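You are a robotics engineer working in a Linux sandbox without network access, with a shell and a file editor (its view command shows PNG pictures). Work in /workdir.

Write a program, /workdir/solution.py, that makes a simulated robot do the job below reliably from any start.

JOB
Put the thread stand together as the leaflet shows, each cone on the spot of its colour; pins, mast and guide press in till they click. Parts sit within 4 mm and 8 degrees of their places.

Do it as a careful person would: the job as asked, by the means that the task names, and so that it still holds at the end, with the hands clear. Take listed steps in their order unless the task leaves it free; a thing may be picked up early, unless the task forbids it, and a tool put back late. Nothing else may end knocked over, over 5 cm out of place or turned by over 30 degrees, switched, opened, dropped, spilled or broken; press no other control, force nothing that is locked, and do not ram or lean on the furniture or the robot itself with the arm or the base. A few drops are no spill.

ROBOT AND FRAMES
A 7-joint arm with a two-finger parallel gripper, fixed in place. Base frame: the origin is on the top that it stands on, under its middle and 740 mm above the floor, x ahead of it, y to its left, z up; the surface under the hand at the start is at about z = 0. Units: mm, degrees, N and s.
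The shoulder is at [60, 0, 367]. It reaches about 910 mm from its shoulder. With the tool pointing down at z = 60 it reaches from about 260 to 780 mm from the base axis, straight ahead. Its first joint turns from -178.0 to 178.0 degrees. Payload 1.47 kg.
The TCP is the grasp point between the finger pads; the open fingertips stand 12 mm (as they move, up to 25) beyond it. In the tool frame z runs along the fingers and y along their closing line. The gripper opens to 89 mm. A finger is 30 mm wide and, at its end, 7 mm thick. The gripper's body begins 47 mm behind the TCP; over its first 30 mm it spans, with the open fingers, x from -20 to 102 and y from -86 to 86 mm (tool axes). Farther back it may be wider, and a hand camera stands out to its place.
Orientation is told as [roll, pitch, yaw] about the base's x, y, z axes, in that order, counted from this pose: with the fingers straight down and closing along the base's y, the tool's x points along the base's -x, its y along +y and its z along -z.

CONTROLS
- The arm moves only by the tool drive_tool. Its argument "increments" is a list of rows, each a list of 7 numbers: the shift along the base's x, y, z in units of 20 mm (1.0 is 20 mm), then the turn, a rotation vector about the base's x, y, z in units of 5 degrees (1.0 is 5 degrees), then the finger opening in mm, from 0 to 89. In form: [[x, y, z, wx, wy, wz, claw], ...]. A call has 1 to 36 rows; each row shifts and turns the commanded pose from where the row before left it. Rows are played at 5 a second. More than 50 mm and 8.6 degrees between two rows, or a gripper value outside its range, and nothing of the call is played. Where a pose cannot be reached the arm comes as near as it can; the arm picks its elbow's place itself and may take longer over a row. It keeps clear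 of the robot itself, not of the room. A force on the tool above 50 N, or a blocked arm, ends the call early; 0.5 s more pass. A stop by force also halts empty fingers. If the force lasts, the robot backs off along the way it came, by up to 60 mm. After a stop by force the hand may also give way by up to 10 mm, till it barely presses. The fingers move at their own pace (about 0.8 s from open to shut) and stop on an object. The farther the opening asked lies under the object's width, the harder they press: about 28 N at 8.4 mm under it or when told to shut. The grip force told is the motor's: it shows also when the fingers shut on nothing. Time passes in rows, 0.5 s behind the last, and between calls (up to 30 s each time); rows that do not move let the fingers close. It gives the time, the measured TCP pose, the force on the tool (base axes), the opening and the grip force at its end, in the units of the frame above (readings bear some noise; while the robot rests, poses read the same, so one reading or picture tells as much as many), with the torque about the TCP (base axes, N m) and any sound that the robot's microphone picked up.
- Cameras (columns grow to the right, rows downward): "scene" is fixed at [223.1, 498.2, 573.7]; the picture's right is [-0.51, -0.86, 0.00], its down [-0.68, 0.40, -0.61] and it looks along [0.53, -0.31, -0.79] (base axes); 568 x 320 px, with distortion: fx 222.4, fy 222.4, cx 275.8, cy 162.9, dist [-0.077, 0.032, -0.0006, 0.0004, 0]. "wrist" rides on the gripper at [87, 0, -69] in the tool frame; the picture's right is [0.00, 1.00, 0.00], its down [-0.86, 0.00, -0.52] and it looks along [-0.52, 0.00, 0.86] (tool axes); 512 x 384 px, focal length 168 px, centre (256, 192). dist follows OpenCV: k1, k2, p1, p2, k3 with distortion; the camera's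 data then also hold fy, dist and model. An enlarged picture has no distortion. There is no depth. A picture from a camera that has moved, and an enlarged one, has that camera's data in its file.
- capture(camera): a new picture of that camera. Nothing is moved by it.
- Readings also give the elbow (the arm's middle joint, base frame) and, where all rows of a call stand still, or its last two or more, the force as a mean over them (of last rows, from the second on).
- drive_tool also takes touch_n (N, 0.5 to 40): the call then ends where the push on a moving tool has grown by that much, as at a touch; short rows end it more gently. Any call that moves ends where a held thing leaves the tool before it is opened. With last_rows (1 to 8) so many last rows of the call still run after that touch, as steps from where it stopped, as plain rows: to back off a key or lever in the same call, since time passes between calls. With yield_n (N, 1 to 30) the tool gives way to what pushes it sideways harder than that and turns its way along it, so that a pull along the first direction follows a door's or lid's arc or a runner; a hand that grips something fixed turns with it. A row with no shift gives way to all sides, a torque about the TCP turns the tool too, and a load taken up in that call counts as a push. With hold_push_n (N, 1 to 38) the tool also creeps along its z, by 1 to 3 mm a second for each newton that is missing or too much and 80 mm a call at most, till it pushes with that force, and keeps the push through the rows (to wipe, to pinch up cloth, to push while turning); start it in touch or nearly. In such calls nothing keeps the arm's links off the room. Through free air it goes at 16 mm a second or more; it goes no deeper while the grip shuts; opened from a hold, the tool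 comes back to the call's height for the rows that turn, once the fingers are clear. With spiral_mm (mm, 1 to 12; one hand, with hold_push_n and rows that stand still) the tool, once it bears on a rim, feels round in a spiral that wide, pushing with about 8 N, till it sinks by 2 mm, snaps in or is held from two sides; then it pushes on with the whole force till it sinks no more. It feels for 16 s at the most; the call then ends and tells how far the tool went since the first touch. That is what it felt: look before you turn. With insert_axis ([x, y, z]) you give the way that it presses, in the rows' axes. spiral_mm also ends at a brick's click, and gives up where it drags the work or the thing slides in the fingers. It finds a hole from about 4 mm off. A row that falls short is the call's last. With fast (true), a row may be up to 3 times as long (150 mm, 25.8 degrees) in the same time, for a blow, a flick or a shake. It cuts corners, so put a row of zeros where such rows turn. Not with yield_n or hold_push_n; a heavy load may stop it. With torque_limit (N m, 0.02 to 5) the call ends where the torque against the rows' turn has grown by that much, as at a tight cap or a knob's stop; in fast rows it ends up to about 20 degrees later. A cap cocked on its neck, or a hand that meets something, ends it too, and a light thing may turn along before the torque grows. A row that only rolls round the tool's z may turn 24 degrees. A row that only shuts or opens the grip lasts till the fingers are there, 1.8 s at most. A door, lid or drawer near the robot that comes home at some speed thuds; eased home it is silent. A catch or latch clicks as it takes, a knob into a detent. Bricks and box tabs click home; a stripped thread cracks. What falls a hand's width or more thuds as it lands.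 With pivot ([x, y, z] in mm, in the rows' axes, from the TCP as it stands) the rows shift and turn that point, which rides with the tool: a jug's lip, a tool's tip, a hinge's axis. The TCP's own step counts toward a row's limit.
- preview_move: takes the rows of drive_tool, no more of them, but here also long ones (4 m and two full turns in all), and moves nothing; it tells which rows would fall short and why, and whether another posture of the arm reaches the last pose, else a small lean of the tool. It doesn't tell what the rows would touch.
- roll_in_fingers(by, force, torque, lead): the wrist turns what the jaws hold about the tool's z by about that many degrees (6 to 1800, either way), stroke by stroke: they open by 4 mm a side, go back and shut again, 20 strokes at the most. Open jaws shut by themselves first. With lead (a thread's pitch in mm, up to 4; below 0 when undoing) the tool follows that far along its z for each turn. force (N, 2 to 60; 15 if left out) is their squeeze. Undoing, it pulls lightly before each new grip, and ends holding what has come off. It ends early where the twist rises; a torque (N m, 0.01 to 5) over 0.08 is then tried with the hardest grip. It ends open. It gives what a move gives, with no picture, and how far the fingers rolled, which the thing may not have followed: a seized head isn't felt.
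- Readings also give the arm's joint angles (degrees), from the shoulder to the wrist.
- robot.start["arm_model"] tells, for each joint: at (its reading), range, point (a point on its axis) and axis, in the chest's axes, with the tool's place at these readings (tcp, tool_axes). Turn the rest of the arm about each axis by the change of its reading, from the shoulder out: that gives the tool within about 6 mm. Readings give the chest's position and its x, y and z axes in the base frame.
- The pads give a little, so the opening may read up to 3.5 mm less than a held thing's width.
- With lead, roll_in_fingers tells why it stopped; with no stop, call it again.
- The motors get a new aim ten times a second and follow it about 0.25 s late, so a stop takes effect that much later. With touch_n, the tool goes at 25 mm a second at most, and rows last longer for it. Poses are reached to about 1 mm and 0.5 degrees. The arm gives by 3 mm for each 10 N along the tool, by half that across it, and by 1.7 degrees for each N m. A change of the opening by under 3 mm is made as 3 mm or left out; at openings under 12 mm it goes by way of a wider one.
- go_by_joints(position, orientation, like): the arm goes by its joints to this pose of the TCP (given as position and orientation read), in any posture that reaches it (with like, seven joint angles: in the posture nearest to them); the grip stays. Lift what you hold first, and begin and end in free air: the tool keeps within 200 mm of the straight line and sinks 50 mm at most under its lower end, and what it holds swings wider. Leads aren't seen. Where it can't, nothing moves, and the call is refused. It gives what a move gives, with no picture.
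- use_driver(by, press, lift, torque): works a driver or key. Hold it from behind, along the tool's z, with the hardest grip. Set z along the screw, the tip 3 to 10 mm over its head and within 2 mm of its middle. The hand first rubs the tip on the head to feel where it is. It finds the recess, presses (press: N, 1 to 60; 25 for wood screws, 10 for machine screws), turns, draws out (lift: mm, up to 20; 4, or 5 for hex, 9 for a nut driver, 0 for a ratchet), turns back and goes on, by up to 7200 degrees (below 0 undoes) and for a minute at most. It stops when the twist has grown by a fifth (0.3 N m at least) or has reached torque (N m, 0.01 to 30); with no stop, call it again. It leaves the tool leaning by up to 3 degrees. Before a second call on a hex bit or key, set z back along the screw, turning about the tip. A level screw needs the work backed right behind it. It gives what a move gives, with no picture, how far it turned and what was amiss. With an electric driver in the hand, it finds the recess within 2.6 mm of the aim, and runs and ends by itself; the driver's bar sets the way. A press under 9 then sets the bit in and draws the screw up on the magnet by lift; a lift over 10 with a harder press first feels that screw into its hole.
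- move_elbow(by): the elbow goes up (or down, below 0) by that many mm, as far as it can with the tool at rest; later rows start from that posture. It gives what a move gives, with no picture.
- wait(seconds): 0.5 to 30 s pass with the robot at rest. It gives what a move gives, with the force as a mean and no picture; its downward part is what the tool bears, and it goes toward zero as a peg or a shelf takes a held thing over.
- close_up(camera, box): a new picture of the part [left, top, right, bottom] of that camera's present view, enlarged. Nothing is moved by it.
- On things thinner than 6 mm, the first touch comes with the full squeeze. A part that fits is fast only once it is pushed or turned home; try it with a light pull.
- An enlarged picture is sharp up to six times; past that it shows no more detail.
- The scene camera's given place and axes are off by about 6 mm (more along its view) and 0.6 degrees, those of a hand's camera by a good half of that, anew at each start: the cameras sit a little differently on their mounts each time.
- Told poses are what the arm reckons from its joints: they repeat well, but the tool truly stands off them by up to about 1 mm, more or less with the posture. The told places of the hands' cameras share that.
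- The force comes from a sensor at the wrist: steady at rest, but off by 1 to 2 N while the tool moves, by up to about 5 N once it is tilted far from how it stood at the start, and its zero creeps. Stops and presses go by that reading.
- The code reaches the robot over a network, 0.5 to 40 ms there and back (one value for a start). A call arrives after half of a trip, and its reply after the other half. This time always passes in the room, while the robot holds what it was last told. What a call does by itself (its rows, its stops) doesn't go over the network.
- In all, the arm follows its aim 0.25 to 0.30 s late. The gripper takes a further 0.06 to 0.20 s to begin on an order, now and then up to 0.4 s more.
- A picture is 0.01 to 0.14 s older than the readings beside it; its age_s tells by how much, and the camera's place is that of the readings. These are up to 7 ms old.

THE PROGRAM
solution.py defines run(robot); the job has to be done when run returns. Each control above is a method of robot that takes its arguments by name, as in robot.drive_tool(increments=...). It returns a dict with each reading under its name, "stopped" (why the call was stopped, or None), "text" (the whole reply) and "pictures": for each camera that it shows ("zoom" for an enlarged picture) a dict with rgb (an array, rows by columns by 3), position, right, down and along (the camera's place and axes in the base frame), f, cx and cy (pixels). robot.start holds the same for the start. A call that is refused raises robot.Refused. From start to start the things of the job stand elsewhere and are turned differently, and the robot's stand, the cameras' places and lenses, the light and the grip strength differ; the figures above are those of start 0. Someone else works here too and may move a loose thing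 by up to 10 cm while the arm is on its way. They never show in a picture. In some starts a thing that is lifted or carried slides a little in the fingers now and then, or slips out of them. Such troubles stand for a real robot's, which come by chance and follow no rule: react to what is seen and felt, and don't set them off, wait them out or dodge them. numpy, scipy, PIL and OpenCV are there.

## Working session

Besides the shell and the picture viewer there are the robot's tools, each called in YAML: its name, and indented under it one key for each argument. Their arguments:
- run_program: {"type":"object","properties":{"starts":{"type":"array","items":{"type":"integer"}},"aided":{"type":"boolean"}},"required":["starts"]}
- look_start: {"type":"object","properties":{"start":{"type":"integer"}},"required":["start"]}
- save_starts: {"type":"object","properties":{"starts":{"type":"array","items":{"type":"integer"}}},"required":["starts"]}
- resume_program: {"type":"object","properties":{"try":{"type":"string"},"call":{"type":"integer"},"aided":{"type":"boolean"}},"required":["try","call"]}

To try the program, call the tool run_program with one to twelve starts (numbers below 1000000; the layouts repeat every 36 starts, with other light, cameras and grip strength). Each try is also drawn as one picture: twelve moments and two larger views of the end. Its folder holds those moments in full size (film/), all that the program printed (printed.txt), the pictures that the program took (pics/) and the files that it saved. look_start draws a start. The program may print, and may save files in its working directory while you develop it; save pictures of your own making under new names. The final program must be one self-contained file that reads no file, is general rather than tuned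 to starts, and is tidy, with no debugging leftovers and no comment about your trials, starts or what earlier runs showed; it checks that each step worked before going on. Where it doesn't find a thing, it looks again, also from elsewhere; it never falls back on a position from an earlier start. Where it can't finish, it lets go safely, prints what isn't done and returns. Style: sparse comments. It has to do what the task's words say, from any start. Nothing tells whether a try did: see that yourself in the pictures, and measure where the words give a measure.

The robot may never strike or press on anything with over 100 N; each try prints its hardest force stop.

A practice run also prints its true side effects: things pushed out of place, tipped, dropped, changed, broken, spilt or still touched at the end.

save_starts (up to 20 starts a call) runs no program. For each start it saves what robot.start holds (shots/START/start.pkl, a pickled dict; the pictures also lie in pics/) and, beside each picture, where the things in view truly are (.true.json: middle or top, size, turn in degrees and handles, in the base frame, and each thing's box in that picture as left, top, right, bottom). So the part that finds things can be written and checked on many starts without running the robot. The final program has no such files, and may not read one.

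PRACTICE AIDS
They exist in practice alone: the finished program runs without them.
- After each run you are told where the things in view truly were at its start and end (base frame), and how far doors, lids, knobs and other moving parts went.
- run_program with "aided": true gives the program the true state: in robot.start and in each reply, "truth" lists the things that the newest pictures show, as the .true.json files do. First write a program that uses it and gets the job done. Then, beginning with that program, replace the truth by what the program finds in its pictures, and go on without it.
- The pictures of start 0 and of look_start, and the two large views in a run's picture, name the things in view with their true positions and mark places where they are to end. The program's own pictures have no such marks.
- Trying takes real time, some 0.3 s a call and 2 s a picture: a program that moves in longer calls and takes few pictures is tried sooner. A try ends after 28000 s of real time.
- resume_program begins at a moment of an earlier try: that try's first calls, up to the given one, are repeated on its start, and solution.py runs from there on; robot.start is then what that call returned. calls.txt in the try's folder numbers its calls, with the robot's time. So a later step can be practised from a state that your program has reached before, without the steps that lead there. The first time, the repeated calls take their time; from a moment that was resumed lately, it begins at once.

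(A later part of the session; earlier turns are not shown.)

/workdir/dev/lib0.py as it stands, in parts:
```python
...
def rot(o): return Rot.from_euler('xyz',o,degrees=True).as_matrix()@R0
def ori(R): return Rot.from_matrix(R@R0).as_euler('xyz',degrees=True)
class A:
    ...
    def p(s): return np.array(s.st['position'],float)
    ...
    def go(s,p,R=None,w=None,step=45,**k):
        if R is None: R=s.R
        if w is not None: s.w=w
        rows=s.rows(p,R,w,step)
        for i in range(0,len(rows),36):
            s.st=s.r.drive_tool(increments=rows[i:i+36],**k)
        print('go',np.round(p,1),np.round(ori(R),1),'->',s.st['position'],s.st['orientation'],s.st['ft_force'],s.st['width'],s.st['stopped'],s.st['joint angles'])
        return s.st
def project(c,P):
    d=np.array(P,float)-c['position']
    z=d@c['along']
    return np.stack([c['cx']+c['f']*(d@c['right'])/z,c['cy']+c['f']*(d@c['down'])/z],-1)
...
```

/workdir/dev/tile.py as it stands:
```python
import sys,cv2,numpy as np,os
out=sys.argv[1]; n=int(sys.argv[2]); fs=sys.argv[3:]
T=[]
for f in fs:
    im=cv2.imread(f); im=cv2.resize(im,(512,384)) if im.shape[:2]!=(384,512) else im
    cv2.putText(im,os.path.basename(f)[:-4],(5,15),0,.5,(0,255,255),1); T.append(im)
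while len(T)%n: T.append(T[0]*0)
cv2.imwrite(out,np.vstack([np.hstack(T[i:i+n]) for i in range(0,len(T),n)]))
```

```bash
cd /workdir; ls runs/*start3 runs/*start3/pics | grep -v json | tr '\n' ' '; cut -c1-330 runs/*start3/printed.txt | head -60
```

```text
runs/005_start3: calls.txt film film.png log.pkl pics printed.txt solution.py  runs/005_start3/pics: 000_scene.png 000_wrist.png 005_zoom.png 008_zoom.png 010_zoom.png 014_zoom.png 015_zoom.png 018_zoom.png 019_zoom.png 023_zoom.png 024_zoom.png 029_wrist.png 035_wrist.png 036_zoom.png 037_zoom.png 038_zoom.png 039_zoom.png 040_zoom.png go [400  50 400] [0. 0. 0.] -> [400.4, 49.6, 400.0] [0.2, -0.2, 0.1] [-0.1, -0.1, 0.0] 88.7 None [74.6, -45.5, -47.0, 128.2, -31.5, 86.8, -140.6]
would fall short: row 1 (row 1: the arm would meet the robot's body; short by 0.0 mm and 7.0 degrees; another posture of the arm reaches the last pose)
{'stopped': None, 'text': 'would fall short: row 1 (row 1: joint 1 at its end (1 is at the shoulder); short by 280.0 mm and 0.0 degrees; no clear posture reaches the last pose from here)', 'would fall short': 'row 1 (row 1: joint 1 at its end (1 is at the shoulder); short by 280.0 mm and 0.0 degrees; no clear posture reaches the
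clock: 4.6
position: [399.7, -0.2, 399.8]
orientation: [0.0, 0.0, -179.9]
ft_force: [0.0, -0.1, 0.0]
torque: [0.02, 0.0, 0.0]
width: 88.7
grasp_force: 0.0
joint angles: [0.3, -27.2, -0.3, 130.8, -0.1, 76.4, 0.0]
elbow: [-27.1, -1.0, 652.0]
chest position: [0.1, 0.0, 367.1]
chest axes: [[1.0, 0.0, 0.0], [0.0, 1.0, 0.0], [0.0, 0.0, 1.0]]
leaflet 4.63 times; it has an f, cx and cy of its own ['stopped', 'text', '4.63 times; it has an f, cx and cy of its own', 'truth', 'pictures']
go [ 400 -250  330] [  0.   0. 180.] -> [401.1, -248.7, 330.3] [0.1, 0.1, -179.8] [0.1, 0.0, 0.1] 88.7 None [-10.5, -10.0, -24.3, 126.2, -4.6, 62.9, -32.5]
refused -5 is not a number from 0 to 320
hand 2.48 times; it has an f, cx and cy of its own ['stopped', 'text', '2.48 times; it has an f, cx and cy of its own', 'truth', 'pictures']
go [ 400 -250  330] [ 0.  0. 90.] -> [399.8, -250.8, 330.2] [0.1, 0.0, 89.5] [0.0, 0.1, -0.1] 88.7 None [-18.3, -9.4, -17.2, 126.1, -3.2, 62.9, 56.7]
refused -4 is not a number from 0 to 320
hand 2.48 times; it has an f, cx and cy of its own ['stopped', 'text', '2.48 times; it has an f, cx and cy of its own', 'truth', 'pictures']
go [ 400 -250  330] [ 0.  0. 90.] -> [400.0, -249.9, 330.3] [0.0, 0.0, 90.0] [0.1, 0.1, 0.0] 60.0 None [-18.2, -9.5, -17.2, 126.2, -3.2, 62.9, 56.3]
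hand 2.48 times; it has an f, cx and cy of its own ['stopped', 'text', '2.48 times; it has an f, cx and cy of its own', 'truth', 'pictures']
fing 3.20 times; it has an f, cx and cy of its own ['stopped', 'text', '3.20 times; it has an f, cx and cy of its own', 'truth', 'pictures']
go [ 400 -250  330] [ 0.  0. 90.] -> [400.1, -249.9, 330.3] [0.0, 0.0, 90.0] [0.0, 0.1, 0.0] 30.0 None [-18.2, -9.4, -17.2, 126.2, -3.2, 62.9, 56.3]
hand 2.48 times; it has an f, cx and cy of its own ['stopped', 'text', '2.48 times; it has an f, cx and cy of its own', 'truth', 'pictures']
fing 3.20 times; it has an f, cx and cy of its own ['stopped', 'text', '3.20 times; it has an f, cx and cy of its own', 'truth', 'pictures']
go [ 400 -250  330] [ 0.  0. 90.] -> [399.7, -249.6, 329.5] [0.0, 0.0, 90.0] [0.2, 0.1, -0.2] 0.0 None [-18.2, -9.5, -17.2, 126.4, -3.2, 62.7, 56.3]
hand 2.50 times; it has an f, cx and cy of its own ['stopped', 'text', '2.50 times; it has an f, cx and cy of its own', 'truth', 'pictures']
fing 3.20 times; it has an f, cx and cy of its own ['stopped', 'text', '3.20 times; it has an f, cx and cy of its own', 'truth', 'pictures']
go [400   0 400] [ 0.  0. 90.] -> [400.4, -1.3, 400.2] [-0.2, 0.0, 90.1] [0.1, 0.1, 0.0] 88.7 None [-7.2, -27.4, 5.6, 130.8, 2.7, 76.3, 87.1]
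go [400 100 350] [  0. -15.  45.] -> [400.5, 99.7, 349.8] [0.0, -14.8, 44.8] [0.4, 0.5, 0.2] 88.7 None [-9.0, -35.2, 18.2, 146.5, 23.2, 57.4, 131.4]
go [400 100 350] [  0. -10.  45.] -> [398.7, 101.1, 350.2] [-0.1, -10.4, 45.1] [-0.2, 0.3, 0.1] 0.0 None [-10.2, -33.1, 20.5, 143.5, 19.7, 60.8, 134.2]
go [400   0 400] [ 0.  0. 90.] -> [399.9, 0.6, 400.6] [0.1, 0.1, 90.2] [-0.1, 0.3, 0.3] 0.0 None [-8.2, -27.3, 6.7, 130.5, 3.1, 76.8, 86.8]
go [400   0 400] [  0.   0. 180.] -> [399.7, 0.8, 398.8] [0.2, 0.1, 180.0] [0.0, 0.2, 0.1] 0.0 None [10.1, -27.6, -7.9, 131.0, -4.0, 76.3, 4.0]
go [420 130 330] [   0.    0. -135.] -> [420.2, 130.2, 329.8] [-0.3, -0.1, -135.3] [-0.1, 0.1, 0.1] 0.0 None [23.9, -16.5, -3.8, 133.4, -1.0, 63.2, -24.0]
go [420 130 330] [   0.   75. -135.] -> [420.7, 129.3, 330.0] [0.4, 75.3, -134.8] [0.3, 0.2, -0.1] 0.0 None [71.0, -73.8, -75.6, 180.2, 14.6, -25.4, -83.2]
leaflet 2.33 times; it has an f, cx and cy of its own ['stopped', 'text', '2.33 times; it has an f, cx and cy of its own', 'truth', 'pictures']
leaflet 4.63 times; it has an f, cx and cy of its own ['stopped', 'text', '4.63 times; it has an f, cx and cy of its own', 'truth', 'pictures']
leaflet 4.63 times; it has an f, cx and cy of its own ['stopped', 'text', '4.63 times; it has an f, cx and cy of its own', 'truth', 'pictures']
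leaflet 4.63 times; it has an f, cx and cy of its own ['stopped', 'text', '4.63 times; it has an f, cx and cy of its own', 'truth', 'pictures']
leaflet 4.63 times; it has an f, cx and cy of its own ['stopped', 'text', '4.63 times; it has an f, cx and cy of its own', 'truth', 'pictures']
```

```bash
cd /workdir; python3 - <<'E'
import cv2,numpy as np
P='runs/005_start3/pics/'
T=[cv2.resize(cv2.imread(P+f'0{n}_zoom.png'),(512,384))[::-1,::-1].copy() for n in (36,37,38,39,40)]
T.append(cv2.resize(cv2.imread(P+'005_zoom.png'),(512,288))); T[-1]=np.vstack([T[-1],np.zeros((96,512,3),np.uint8)])
cv2.imwrite('dev/a.png',np.vstack([np.hstack(T[:3]),np.hstack(T[3:])]))
T=[cv2.imread(P+f'0{n:02d}_zoom.png') for n in (8,10,14,18,23)]
print([t.shape for t in T])
T.append(T[0]*0)
T=[cv2.resize(t,(568,320)) for t in T]
cv2.imwrite('dev/b.png',np.vstack([np.hstack(T[:3]),np.hstack(T[3:]),np.hstack([cv2.resize(cv2.imread(P+f'0{n:02d}_zoom.png'),(568,426)) for n in (15,19,24)])]))
E
```

```text
[(319, 568, 3), (319, 568, 3), (319, 568, 3), (319, 568, 3), (319, 568, 3)]
```

View /workdir/dev/a.png

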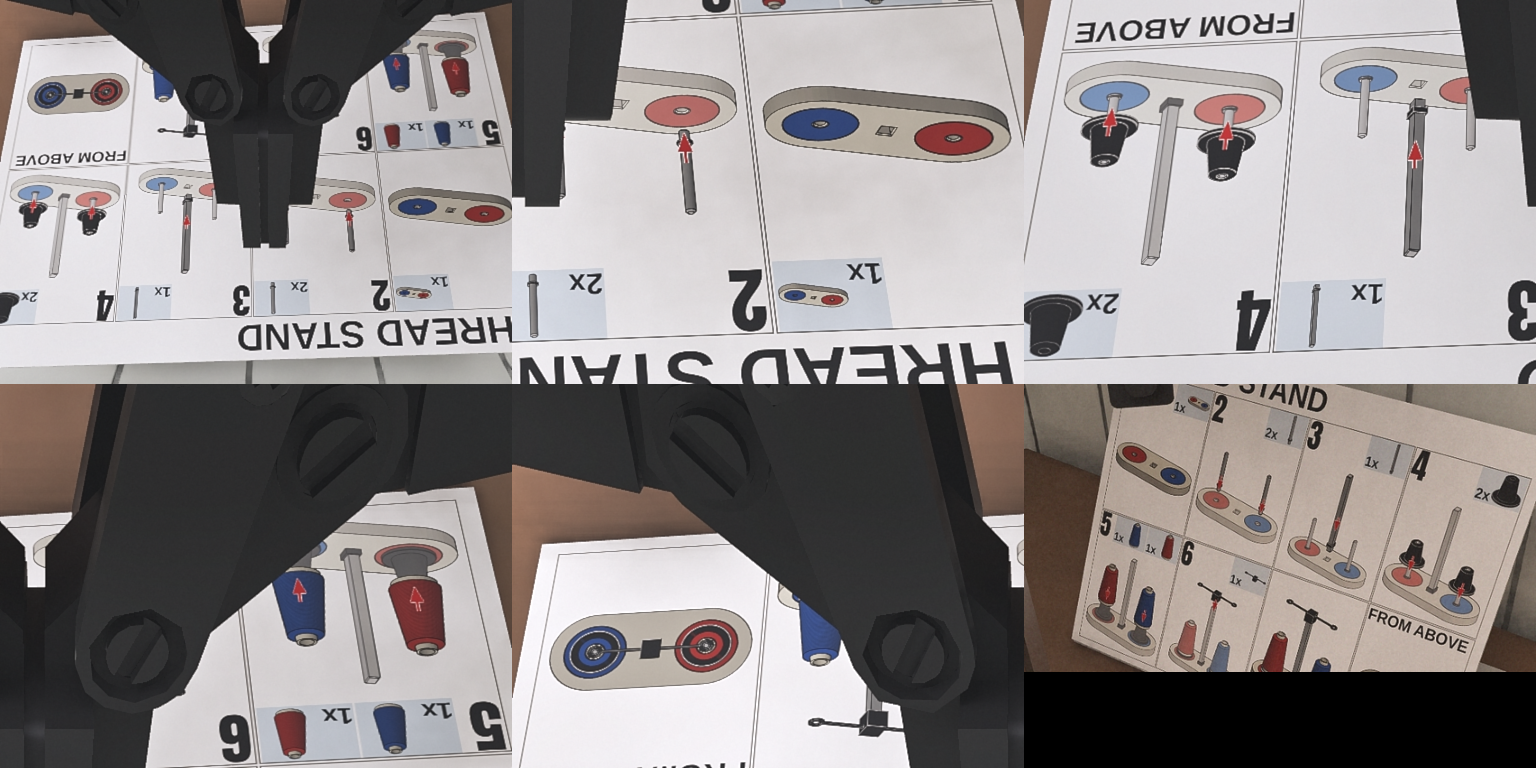

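View /workdir/dev/b.png

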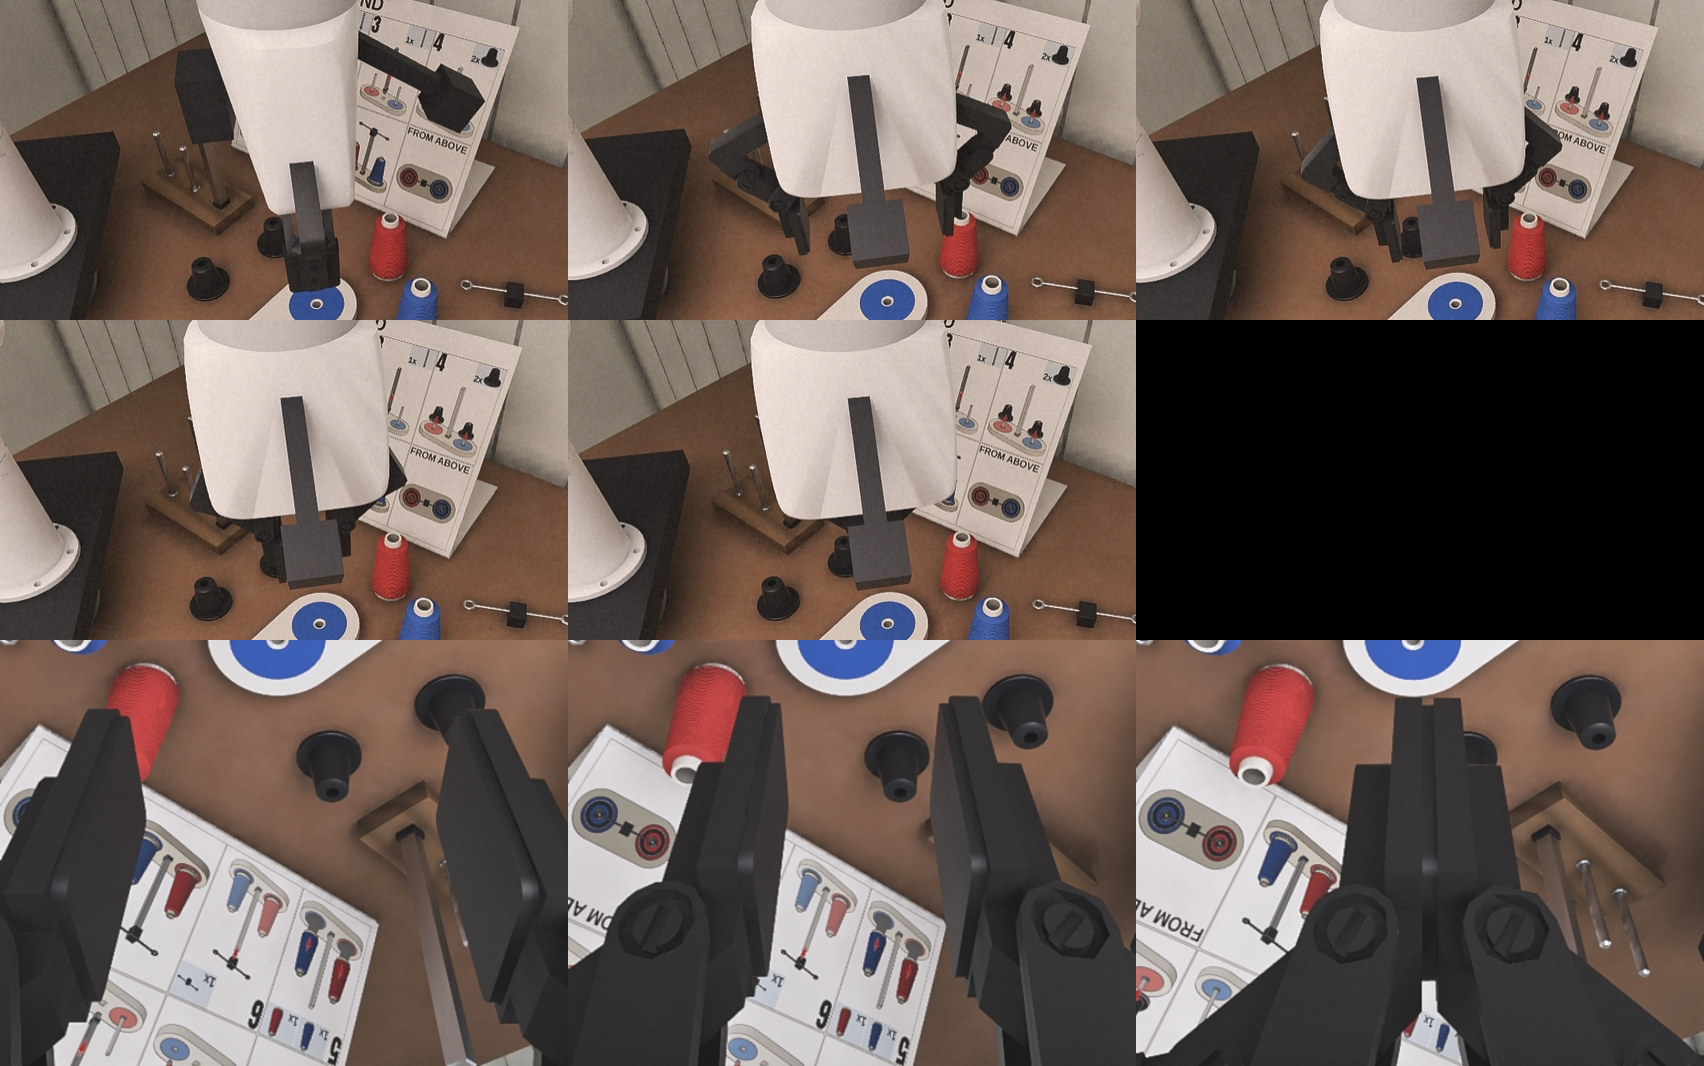

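```bash
cd /workdir; cat > dev/lib1.py <<'E'
LOG=[]
def zoom(a,P,h,cam='wrist',tag=''):
    robot=a.r
    if cam=='wrist':
        R=a.R; c=dict(position=a.p+R@[87,0,-69],right=R@[0,1,0],down=R@[-.856,0,-.517],along=R@[-.517,0,.856],f=167.6,cx=256,cy=192); W,H=512,384
    else: c=robot.start['pictures']['scene']; W,H=568,320
    k=H/W
    u,v=project(c,P); u=np.clip(u,h,W-h); v=np.clip(v,h*k,H-h*k)
    z=robot.close_up(camera=cam,box=[int(u-h),int(v-h*k),int(u+h),int(v+h*k)])
    LOG.append(dict(tag=tag,P=np.array(P),pic=z['pictures']['zoom'],st={k:v for k,v in a.st.items() if k!='pictures'}))
    pickle.dump(LOG,open('log.pkl','wb'))
E
sed -i "s/^        print('go'.*/        if s.st['stopped'] or np.linalg.norm(s.p-p)>3: print('go',np.round(p,1),'->',s.st['position'],s.st['orientation'],s.st['ft_force'],s.st['width'],s.st['stopped'])/" dev/lib0.py
cat dev/lib0.py dev/lib1.py > solution.py; cat >> solution.py <<'E'
def run(robot):
    a=A(robot)
    c=robot.start['pictures']['scene']
    a.go([400,50,400],rot([0,0,0]))
    a.st=robot.go_by_joints(position=[400,0,400],orientation=[0,0,180],like=[0,-20,0,120,0,80,0])
    M=c['position']+c['along']*420
    print(M,c['along'],c['right'])
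    z=np.array([0.,0,-1]); z=z-c['along']*(z@c['along']); z/=np.linalg.norm(z)
    z=c['right']
    for x,w in ((-c['down'],89),(-c['along'],89),(-c['along'],45),(-c['along'],10),(c['down'],10),(c['along'],10)):
        R=np.stack([x,np.cross(z,x),z],1)
        R=Rot.from_matrix(R).as_matrix()
        try: a.st=robot.go_by_joints(position=list(M+z*110),orientation=list(ori(R)))
        except robot.Refused as e: print(e); continue
        a.go(a.p,a.R,w=w); a.st=robot.wait(seconds=1)
        print(a.st['joint angles'])
        zoom(a,a.p-z*90,90,'scene','hand')
        zoom(a,a.p-z*200,150,'scene','arm')
    zoom(a,[60,0,100],100,'scene','plate')
E
```

```text
(no output)
```

run_program:
  starts: [33]
  aided: true

```text
start 33: the program ran to its end; ended at 35 s after 33 calls; force stops 0; side effects: none; picture: runs/006_start33/film.png
truly, at the start (base frame, mm): thread stand base middle [516.0, -48.0, 11.0], turned -110.0 degrees; cone holder middle [334.0, 40.0, 23.0], turned 32.0 degrees; red thread cone middle [736.0, -150.0, 50.0], turned 92.0 degrees; cone holder middle [253.0, 137.0, 23.0], turned 33.0 degrees; blue thread cone middle [790.0, 25.0, 50.0], turned -13.0 degrees; spool pin middle [328.0, 261.0, 57.0], turned -42.0 degrees; spool pin middle [373.0, 221.0, 57.0], turned -42.0 degrees; stand mast middle [417.0, 180.0, 111.0], turned -42.0 degrees; thread guide middle [443.0, -264.0, 11.0], turned 152.0 degrees; leaflet middle [581.0, 247.0, 133.0], turned -43.0 degrees; parts board middle [373.0, 221.0, 11.0], turned -42.0 degrees
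truly, at the end (base frame, mm): thread stand base middle [516.0, -48.0, 11.0], turned -110.0 degrees; cone holder middle [334.0, 40.0, 23.0], turned 32.0 degrees; red thread cone middle [736.0, -150.0, 50.0], turned 92.0 degrees; cone holder middle [253.0, 137.0, 23.0], turned 33.0 degrees; spool pin middle [328.0, 261.0, 57.0], turned -42.0 degrees; spool pin middle [373.0, 221.0, 57.0], turned -42.0 degrees; stand mast middle [417.0, 180.0, 111.0], turned -42.0 degrees; thread guide middle [443.0, -264.0, 11.0], turned 152.0 degrees
[ 641.414 -342.232  424.922] [ 0.5667  0.3704 -0.7359] [ 0.5471 -0.837   0.    ]
[-9.0, 34.1, -25.9, 87.4, -128.4, 33.1, 101.9]
[-52.2, 34.4, 31.0, 91.2, -139.4, 49.3, 174.0]
[-52.2, 34.4, 31.0, 91.2, -139.4, 49.3, 174.0]
[-52.2, 34.4, 31.0, 91.2, -139.4, 49.3, 174.0]
[-15.9, 32.4, -16.7, 88.0, -130.1, 35.4, -81.4]
[-36.4, 31.4, 10.2, 89.9, -134.9, 43.5, 0.4]
```

```bash
cd /workdir; cat > dev/rect.py <<'E'
import numpy as np,cv2,pickle,sys
sys.path.insert(0,'/workdir/dev')
from lib0 import *
def rect(pic,O,U,V,ur,vr,s,grid=10,lab=20,gain=1,gamma=1):
    u=np.arange(ur[0],ur[1],1/s); v=np.arange(vr[0],vr[1],1/s)
    P=np.array(O,float)+u[None,:,None]*np.array(U)+v[:,None,None]*np.array(V)
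    m=project(pic,P).astype(np.float32)-.5
    im=cv2.remap(pic['rgb'][:,:,::-1].copy(),m[...,0],m[...,1],cv2.INTER_CUBIC)
    im=np.clip((im/255.)**gamma*255*gain,0,255).astype(np.uint8)
    o=im.copy()
    for g in range(int(np.ceil(ur[0]/grid))*grid,int(ur[1]),grid):
        x=int(round((g-ur[0])*s)); cv2.line(o,(x,0),(x,im.shape[0]),(0,255,0) if g%lab else (0,255,255),1)
    for g in range(int(np.ceil(vr[0]/grid))*grid,int(vr[1]),grid):
        x=int(round((g-vr[0])*s)); cv2.line(o,(0,x),(im.shape[1],x),(0,255,0) if g%lab else (0,255,255),1)
    im=cv2.addWeighted(im,.75,o,.25,0)
    for g in range(int(np.ceil(ur[0]/lab))*lab,int(ur[1]),lab): cv2.putText(im,str(g),(int((g-ur[0])*s)-10,10),0,.35,(0,255,255),1)
    for g in range(int(np.ceil(vr[0]/lab))*lab,int(vr[1]),lab): cv2.putText(im,str(g),(0,int((g-vr[0])*s)+4),0,.35,(0,255,255),1)
    return im
def tile(T,n):
    h=max(t.shape[0] for t in T); w=max(t.shape[1] for t in T)
    T=[cv2.copyMakeBorder(t,0,h-t.shape[0],0,w-t.shape[1],0) for t in T]
    while len(T)%n: T.append(T[0]*0)
    return np.vstack([np.hstack(T[i:i+n]) for i in range(0,len(T),n)])
E
python3 - <<'E'
import sys,glob; sys.path.insert(0,'dev')
from rect import *
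L=pickle.load(open(sorted(glob.glob('runs/*start33/log.pkl'))[-1],'rb'))
T=[]
for l in L:
    if l['tag']!='hand': continue
    R=rot(l['st']['orientation']); p=np.array(l['st']['position'])
    V=R[:,0] if abs(R[:,0]@l['pic']['along'])<.5 else R[:,1]
    T.append(rect(l['pic'],p,R[:,2],V,(-260,40),(-100,115),2.6,gamma=.6))
cv2.imwrite('dev/a.png',tile(T,2))
E
```

```text
(no output)
```

View /workdir/dev/a.png

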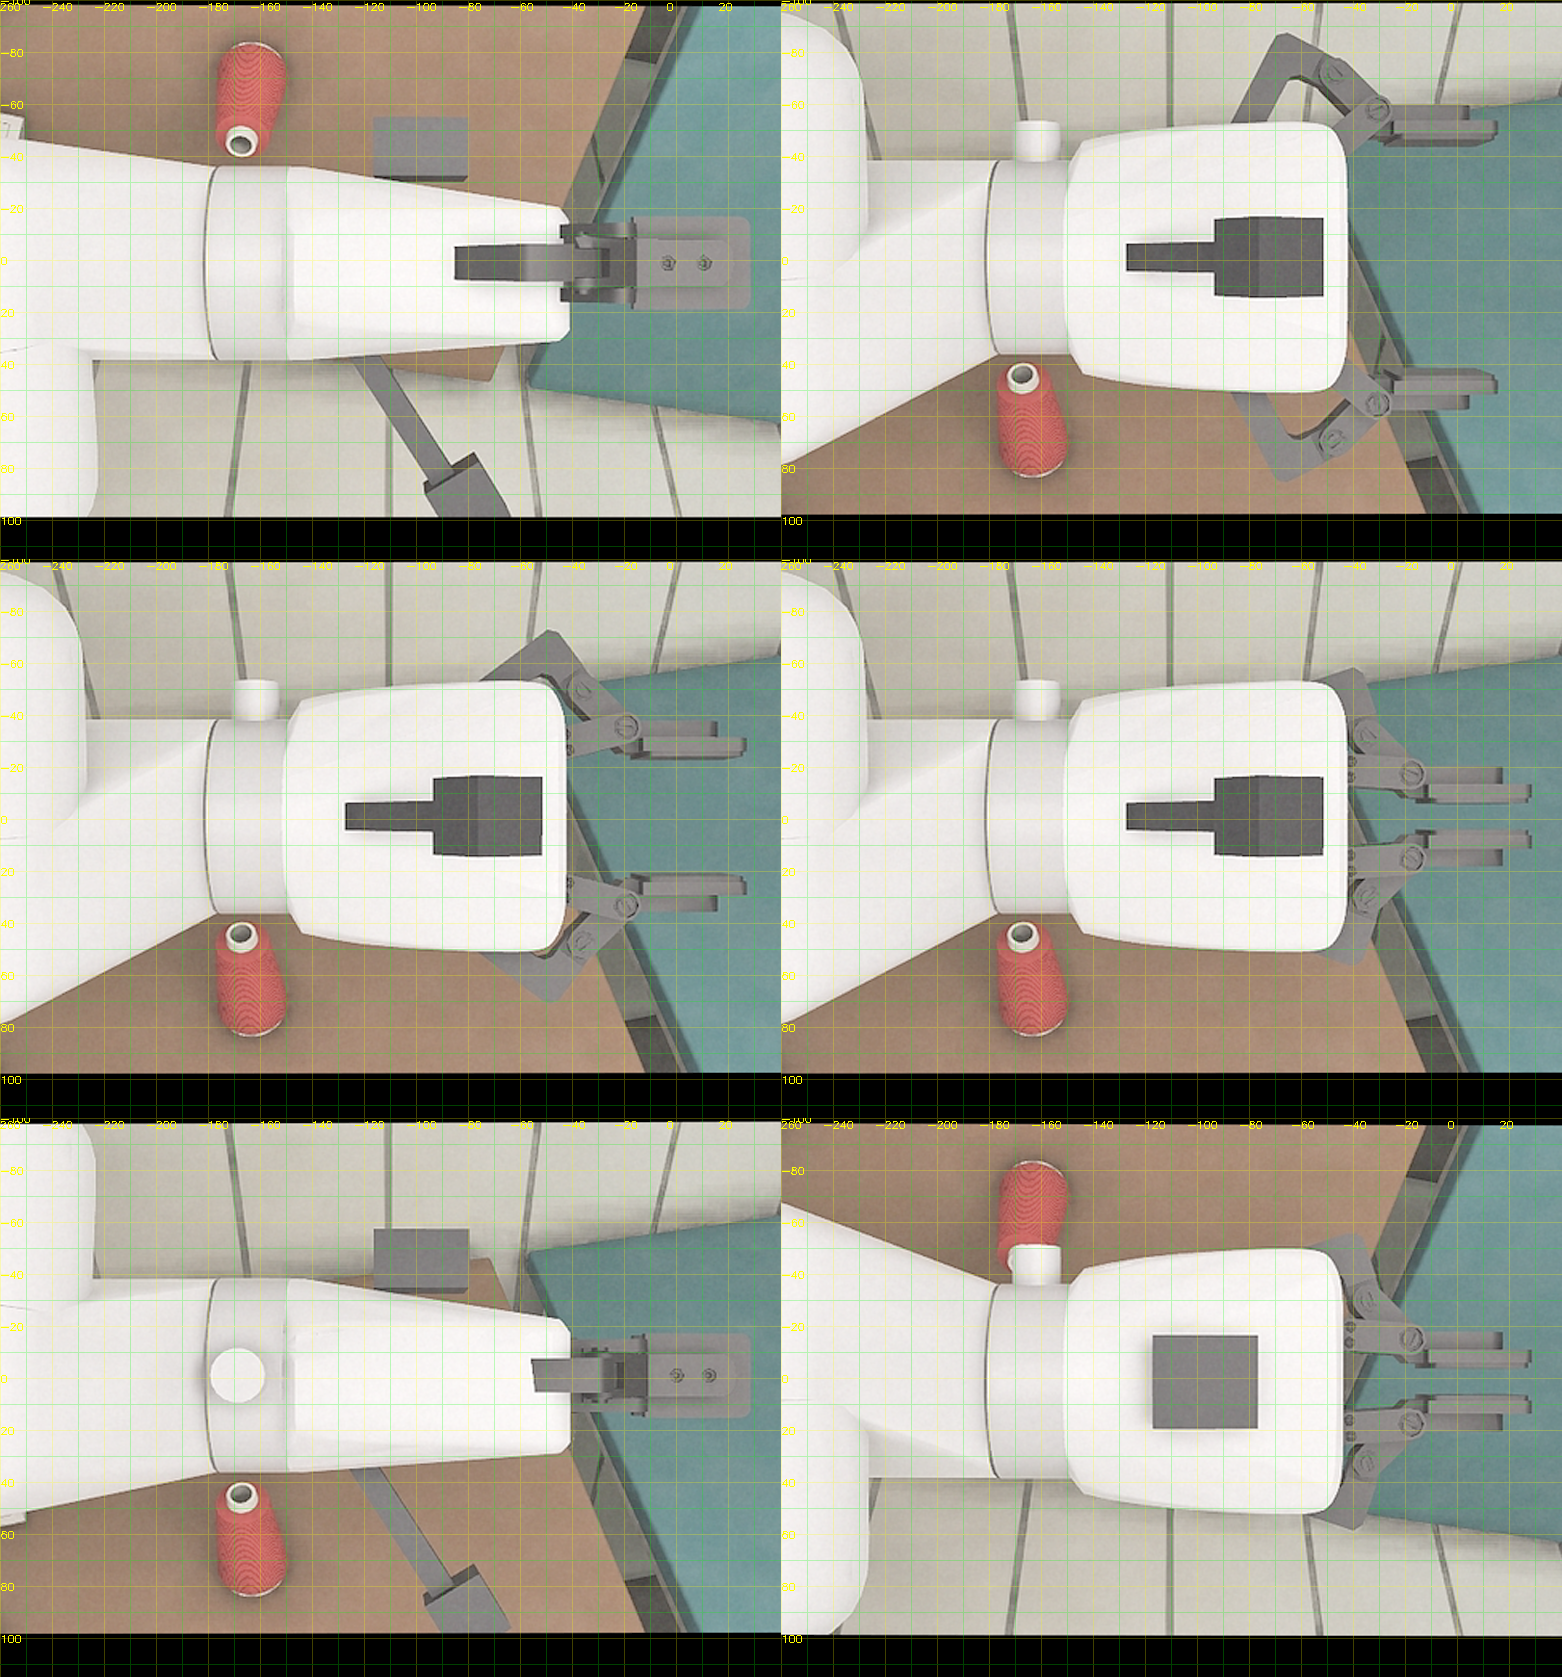

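```bash
cd /workdir; cat > dev/truth.py <<'E'
import json,glob,pickle,numpy as np
def truth(s):
    th={}
    for c in ('scene','wrist'):
        for t in json.load(open(f'/workdir/shots/{s}/pics/000_{c}.true.json'))['things']:
            th.setdefault((t['name'],tuple(t['centre'])),t)
    T={}
    for t in th.values(): T.setdefault(t['name'],[]).append(t)
    return T
E
python3 - <<'E'
import sys; sys.path.insert(0,'dev')
from rect import *
from truth import truth
import rect as rr
def projd(c,P):
    d=np.array(P,float)-c['position']; z=d@c['along']; x=(d@c['right'])/z; y=(d@c['down'])/z
    if 'dist' in c:
        k=c['dist']; r2=x*x+y*y; g=1+k[0]*r2+k[1]*r2*r2
        x,y=x*g+2*k[2]*x*y+k[3]*(r2+2*x*x),y*g+k[2]*(r2+2*y*y)+2*k[3]*x*y
    return np.stack([c['cx']+c['f']*x,c['cy']+c['f']*y],-1)
rr.project=projd
T=[]
for s,c in ((8,'scene'),(2,'wrist'),(24,'wrist'),(3,'scene')):
    d=pickle.load(open(f'shots/{s}/start.pkl','rb'))
    T.append(rect(d['pictures'][c],[0,0,100],[1,0,0],[0,-1,0],(-260,240),(-220,220),1.3,grid=20,lab=40,gamma=.6))
cv2.imwrite('dev/a.png',tile(T,2))
R=lambda p:np.hypot(p[0]-60,p[1])
for s in range(36):
    t=truth(s); b=t['thread stand base'][0]; u=np.array([np.cos(np.radians(b['yaw'])),np.sin(np.radians(b['yaw']))]); c=np.array(b['centre'][:2])
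    L=t.get('leaflet')
    l=''
    if L:
        L=L[0]; n=np.array([-np.sin(np.radians(L['yaw'])),np.cos(np.radians(L['yaw']))]); e=np.array([n[1],-n[0]])
        m=np.array(t['stand mast'][0]['centre'][:2])-L['centre'][:2]
        l=f"leaf yaw {L['yaw']} dist {n@L['centre'][:2]:.0f} along {e@L['centre'][:2]:.0f} mast rel {m@e:.0f} {m@n:.0f} {t['stand mast'][0]['yaw']-L['yaw']}"
    print(s,'base',sorted(int(R(c+k*64*u)) for k in(-1,1)),'hold',[int(R(h['centre'])) for h in t['cone holder']],'cone',[int(R(t[k][0]['centre'])) for k in('red thread cone','blue thread cone')],'guide',int(R(t['thread guide'][0]['centre'])),'pin',[int(R(h['centre'])) for h in t['spool pin']],l)
E
```

```text
0 base [280, 281] hold [408, 316] cone [639, 507] guide 569 pin [298, 287] leaf yaw -45.0 dist 569 along 231 mast rel -230 -241 15.0
1 base [434, 479] hold [214, 322] cone [313, 722] guide 651 pin [300, 314] 
2 base [260, 352] hold [179, 314] cone [528, 594] guide 436 pin [323, 325] 
3 base [311, 359] hold [304, 204] cone [455, 489] guide 620 pin [244, 239] leaf yaw -42.0 dist 503 along 246 mast rel -108 -229 -5.0
4 base [380, 479] hold [212, 318] cone [373, 694] guide 537 pin [335, 329] leaf yaw -1.0 dist 502 along 464 mast rel -258 -201 -16.0
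5 base [377, 429] hold [212, 314] cone [548, 698] guide 417 pin [390, 384] leaf yaw -44.0 dist 601 along 212 mast rel -104 -176 -1.0
6 base [273, 351] hold [407, 117] cone [669, 515] guide 333 pin [314, 281] 
7 base [350, 442] hold [259] cone [658, 566] guide 542 pin [427, 419] leaf yaw 2.0 dist 585 along 311 mast rel -158 -177 -8.0
8 base [240, 262] hold [473, 148] cone [381, 497] guide 444 pin [332, 328] leaf yaw -43.0 dist 563 along 261 mast rel -156 -192 1.0
9 base [389, 433] hold [232, 305] cone [567, 439] guide 615 pin [374, 387] leaf yaw -46.0 dist 577 along 336 mast rel -120 -163 0.0
10 base [337, 465] hold [451, 239] cone [725, 601] guide 611 pin [353, 345] 
11 base [235, 334] hold [223, 318] cone [689, 336] guide 530 pin [281, 273] leaf yaw -87.0 dist 502 along 284 mast rel -215 -173 -4.0
12 base [339, 431] hold [295, 216] cone [645, 521] guide 413 pin [350, 337] leaf yaw -45.0 dist 569 along 330 mast rel -180 -209 -16.0
13 base [206, 280] hold [161, 231] cone [518, 372] guide 425 pin [387, 364] 
14 base [370, 455] hold [300, 537] cone [496, 359] guide 728 pin [355, 336] leaf yaw -45.0 dist 618 along 280 mast rel -227 -250 -6.0
15 base [375, 498] hold [285, 401] cone [554, 695] guide 229 pin [429, 421] 
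16 base [289, 370] hold [237, 393] cone [599, 752] guide 467 pin [373, 354] leaf yaw -44.0 dist 581 along 289 mast rel -127 -213 -24.0
17 base [287, 411] hold [557, 243] cone [547, 657] guide 718 pin [371, 412] 
18 base [280, 375] hold [293, 461] cone [694, 425] guide 491 pin [411, 405] leaf yaw -44.0 dist 609 along 226 mast rel -142 -161 1.0
19 base [221, 348] hold [312, 347] cone [518, 457] guide 597 pin [432, 419] leaf yaw -45.0 dist 619 along 230 mast rel -177 -161 -1.0
20 base [445, 522] hold [160, 248] cone [793, 431] guide 588 pin [349, 365] leaf yaw -45.0 dist 575 along 309 mast rel -103 -179 3.0
21 base [285, 394] hold [446, 176] cone [812, 679] guide 578 pin [305, 316] leaf yaw -44.0 dist 564 along 369 mast rel -183 -216 1.0
22 base [277, 361] hold [216, 368] cone [689, 413] guide 562 pin [321, 325] leaf yaw -87.0 dist 578 along 273 mast rel -177 -189 4.0
23 base [286, 365] hold [191, 154] cone [525, 555] guide 361 pin [330, 317] leaf yaw -44.0 dist 513 along 289 mast rel -239 -154 3.0
24 base [253, 263] hold [212, 148] cone [511, 384] guide 505 pin [264, 277] leaf yaw -95.0 dist 512 along 189 mast rel -68 -179 4.0
25 base [282, 379] hold [171, 229] cone [504, 530] guide 296 pin [338, 350] leaf yaw -46.0 dist 577 along 222 mast rel -131 -164 18.0
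26 base [341, 417] hold [562, 411] cone [585, 712] guide 596 pin [310, 326] leaf yaw -44.0 dist 514 along 399 mast rel -206 -155 4.0
27 base [404, 469] hold [311, 227] cone [542, 397] guide 714 pin [270, 296] leaf yaw -48.0 dist 484 along 348 mast rel -107 -177 2.0
28 base [400, 499] hold [273, 315] cone [539, 591] guide 696 pin [369, 388] 
29 base [279, 378] hold [420, 213] cone [597, 493] guide 535 pin [337, 311] 
30 base [486, 607] hold [349, 383] cone [437, 613] guide 559 pin [258, 275] leaf yaw -45.0 dist 569 along 416 mast rel -165 -306 -11.0
31 base [212, 340] hold [236, 287] cone [469, 427] guide 542 pin [432, 420] leaf yaw -45.0 dist 619 along 180 mast rel -148 -161 1.0
32 base [313, 404] hold [162, 339] cone [278, 268] guide 465 pin [393, 371] leaf yaw -46.0 dist 571 along 180 mast rel -187 -173 0.0
33 base [447, 478] hold [276, 236] cone [692, 730] guide 465 pin [374, 383] leaf yaw -43.0 dist 577 along 256 mast rel -74 -161 1.0
34 base [378, 499] hold [258, 252] cone [646, 578] guide 728 pin [392, 410] leaf yaw -47.0 dist 616 along 348 mast rel -132 -174 5.0
35 base [454, 567] hold [315, 274] cone [463, 713] guide 599 pin [454, 452] 
```

View /workdir/dev/a.png

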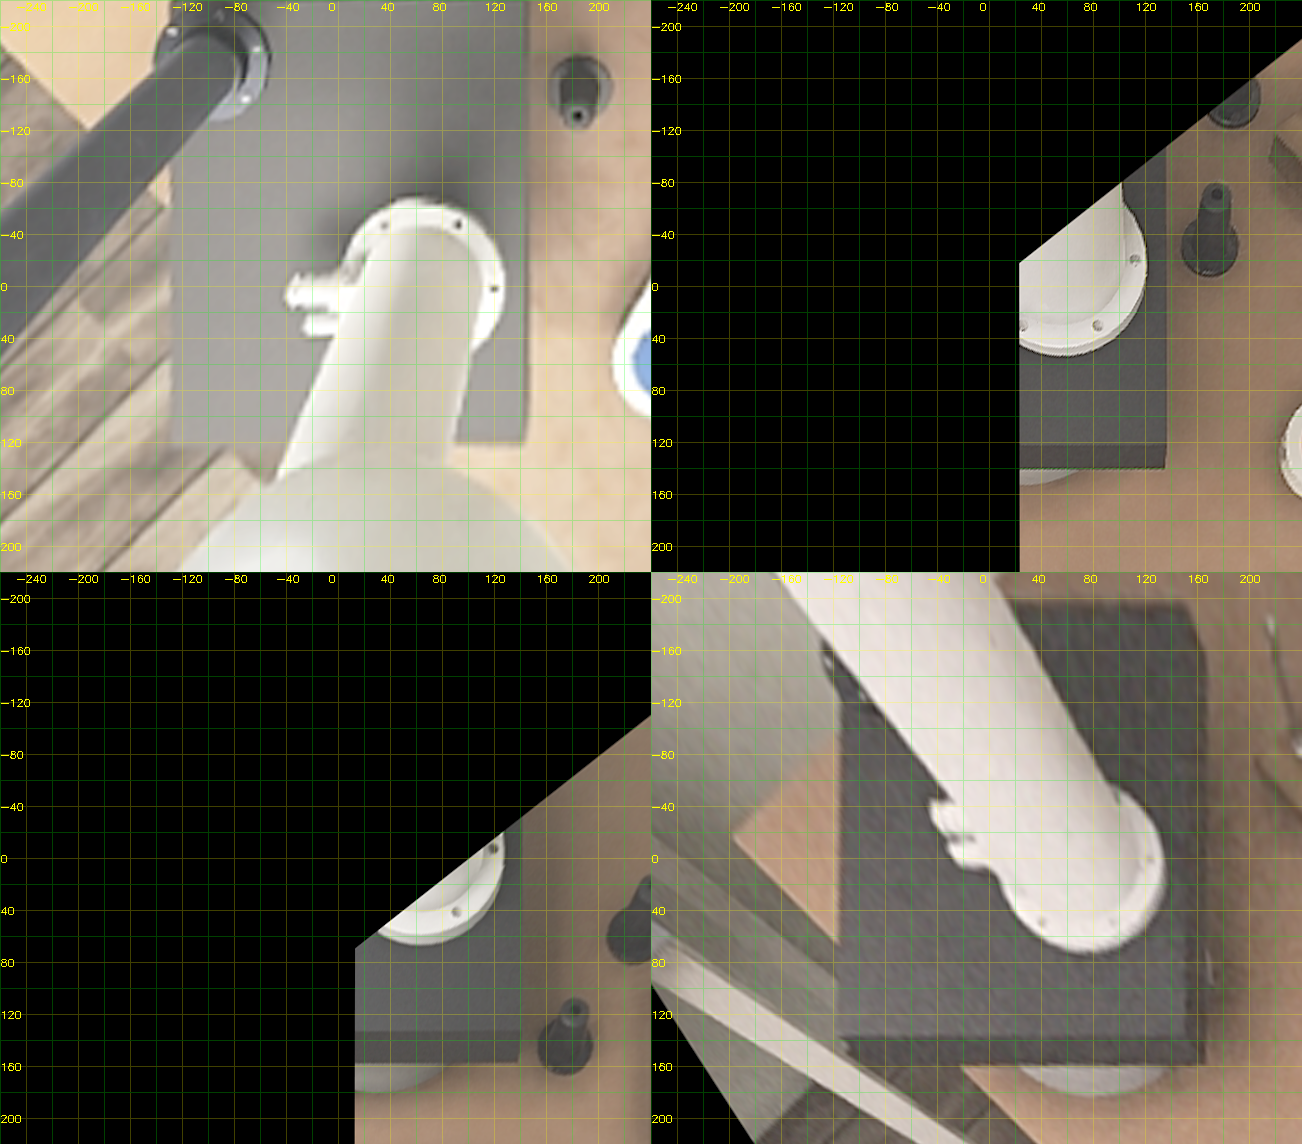

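```bash
cd /workdir
cat dev/lib0.py dev/lib1.py > solution.py; cat >> solution.py <<'E'
F=open('log.txt','w')
def tool(yaw,lean=0): return Rot.from_euler('ZY',[yaw,-lean],degrees=True).as_matrix()@np.diag([1.,-1,-1])
def run(robot):
    a=A(robot)
    def show(tag,name=None):
        st=a.st
        t=[(x['centre'],x['yaw'],x['tilt']) for x in st.get('truth',[]) if x['name']==name and np.hypot(*(np.array(x['centre'])-a.p)[:2])<40]
        extra=[l for l in st['text'].split('\n') if l.split(':')[0] not in ('clock','position','orientation','ft_force','torque','width','grasp_force','joint angles','elbow','chest position','chest axes')]
        print(tag,st['position'],st['orientation'],'F',st['ft_force'],'T',st['torque'],'w',st['width'],st['grasp_force'],t,extra,file=F,flush=True)
    def go(p,yaw,lean=0,w=None,step=30,**k):
        a.go(np.array(p,float),tool(yaw,lean),w,step,**k)
    def grip(w):
        a.w=w; a.st=robot.drive_tool(increments=[[0]*6+[w]]*2)
    def press(name,n=40):
        for i in range(n):
            a.st=robot.drive_tool(increments=[[0,0,-.05,0,0,0,a.w]]); show('  p',name)
            if 'click' in a.st['text'] or a.st['stopped'] or abs(a.st['ft_force'][2])>44: break
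    a.go([400,50,400],rot([0,0,0]))
    a.st=robot.go_by_joints(position=[400,0,400],orientation=[0,0,180],like=[0,-20,0,120,0,80,0])
    B=np.array([516,-48.]); u=np.array([np.cos(np.radians(-110)),np.sin(np.radians(-110))])
    go([328,261,300],138,w=40); go([328,261,150],138); zoom(a,[328,261,60],60,tag='pin'); 
    go([328,261,95],138,step=10); grip(0); show('pin','spool pin')
    go([328,261,100],138,step=2); show('lift','spool pin'); go([328,261,130],138,step=5); show('lift','spool pin')
    zoom(a,a.p-[0,0,40],60,tag='pinheld')
    go([328,261,330],138); H=B+64*u
    go([*H,330],0); zoom(a,a.p-[0,0,45],30,'scene','pinside'); go([*H,125],0); zoom(a,[*H,40],45,tag='pinhover'); show('hover','spool pin')
    go([*H,85],0,step=2,touch_n=4); show('touch','spool pin'); press('spool pin')
    grip(40); show('open','spool pin'); go([*H,300],0)
    go([373,221,300],101); go([373,221,95],101,step=10); show('pin2'); grip(0); show('pin','spool pin')
    go([373,221,130],101,step=5); go([373,221,330],101); H=B-64*u
    go([*H,330],0); go([*H,125],0); show('hover','spool pin')
    a.st=robot.drive_tool(increments=[[0]*6+[0]]*3,hold_push_n=38,spiral_mm=4); show('spiral','spool pin')
    grip(40); show('open','spool pin'); go([*H,300],0)
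    go([417,180,300],-42,w=45); zoom(a,[417,180,212],45,tag='masttop'); go([417,180,195],-42,step=10); grip(0); show('mast','stand mast')
    go([417,180,230],-42,step=5); show('lift','stand mast'); zoom(a,a.p-[0,0,170],45,tag='mastheld'); go([417,180,330],-42)
    go([*B,330],70);  zoom(a,a.p-[0,0,160],30,'scene','mastside'); go([*B,225],70); zoom(a,[*B,30],43,tag='masthover'); show('hover','stand mast')
    go([*B,185],70,step=2,touch_n=4); show('touch','stand mast'); press('stand mast')
    grip(45); show('open','stand mast'); go([*B,300],70)
    for P,H,y in (((334,40),B+64*u,-110+37),((253,137),B-64*u,70-37)):
        go([*P,300],20,w=60); go([*P,110],20); zoom(a,[*P,25],60,tag='holder'); go([*P,50],20,step=10); grip(0); show('holder','cone holder')
        go([*P,100],20,step=10); show('lift','cone holder'); zoom(a,a.p-[0,0,25],70,tag='holderheld'); go([*P,300],20)
        go([*H,300],y); zoom(a,a.p-[0,0,25],30,'scene','holderside'); go([*H,165],y); zoom(a,[*H,115],70,tag='holderhover')
        go([*H,65],y,step=4,touch_n=4); show('down','cone holder'); grip(45); show('open','cone holder'); go([*H,300],y)
    for P,H,y,name in (((736,-150),B+64*u,-110+45,'red thread cone'),((790,25),B-64*u,70-45,'blue thread cone')):
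        az=np.degrees(np.arctan2(P[1],P[0]-60))
        go([600,-100,300],az,10,w=75); go([*P,180],az,20); zoom(a,[*P,60],70,tag='cone'); go([*P,85],az,20,step=10); grip(0); show('cone',name)
        go([*P,150],az,20,step=10); show('lift',name); zoom(a,a.p-[0,0,35],85,tag='coneheld'); go([650,-100,330],az,20)
        zoom(a,a.p-[0,0,35],40,'scene','coneside')
        go([650,-100,330],az,0); show('',name); go([650,-100,330],az,-60); zoom(a,a.p,50,'scene','conebottom'); go([650,-100,330],az,20)
        go([*P,150],az,20); go([*P,80],az,20,step=4,touch_n=4); show('down',name); grip(75); go([*P,200],az,20)
    go([600,-100,330],0); P=(443,-264)
    go([*P,300],-28,w=55); go([*P,100],-28);  zoom(a,[*P,15],100,tag='guide'); go([*P,28],-28,step=10); grip(0); show('guide','thread guide')
    go([*P,80],-28,step=10); show('lift','thread guide'); zoom(a,a.p-[0,0,15],100,tag='guideheld'); go([*P,330],-28)
    c=robot.start['pictures']['scene']; go([560,-330,400],-28); go([560,-330,400],-130); go([560,-330,400],-130,75); zoom(a,a.p+a.R[:,2]*20,48,'scene','guidebottom'); go([560,-330,400],-130,0)
    go([*B,330],70); go([*B,255],70); zoom(a,[*B,220],70,tag='guidehover'); show('hover','thread guide')
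    go([*B,205],70,step=2,touch_n=4); show('touch','thread guide'); press('thread guide')
    grip(45); show('open','thread guide'); go([*B,330],70)
E
```

```text
(no output)
```

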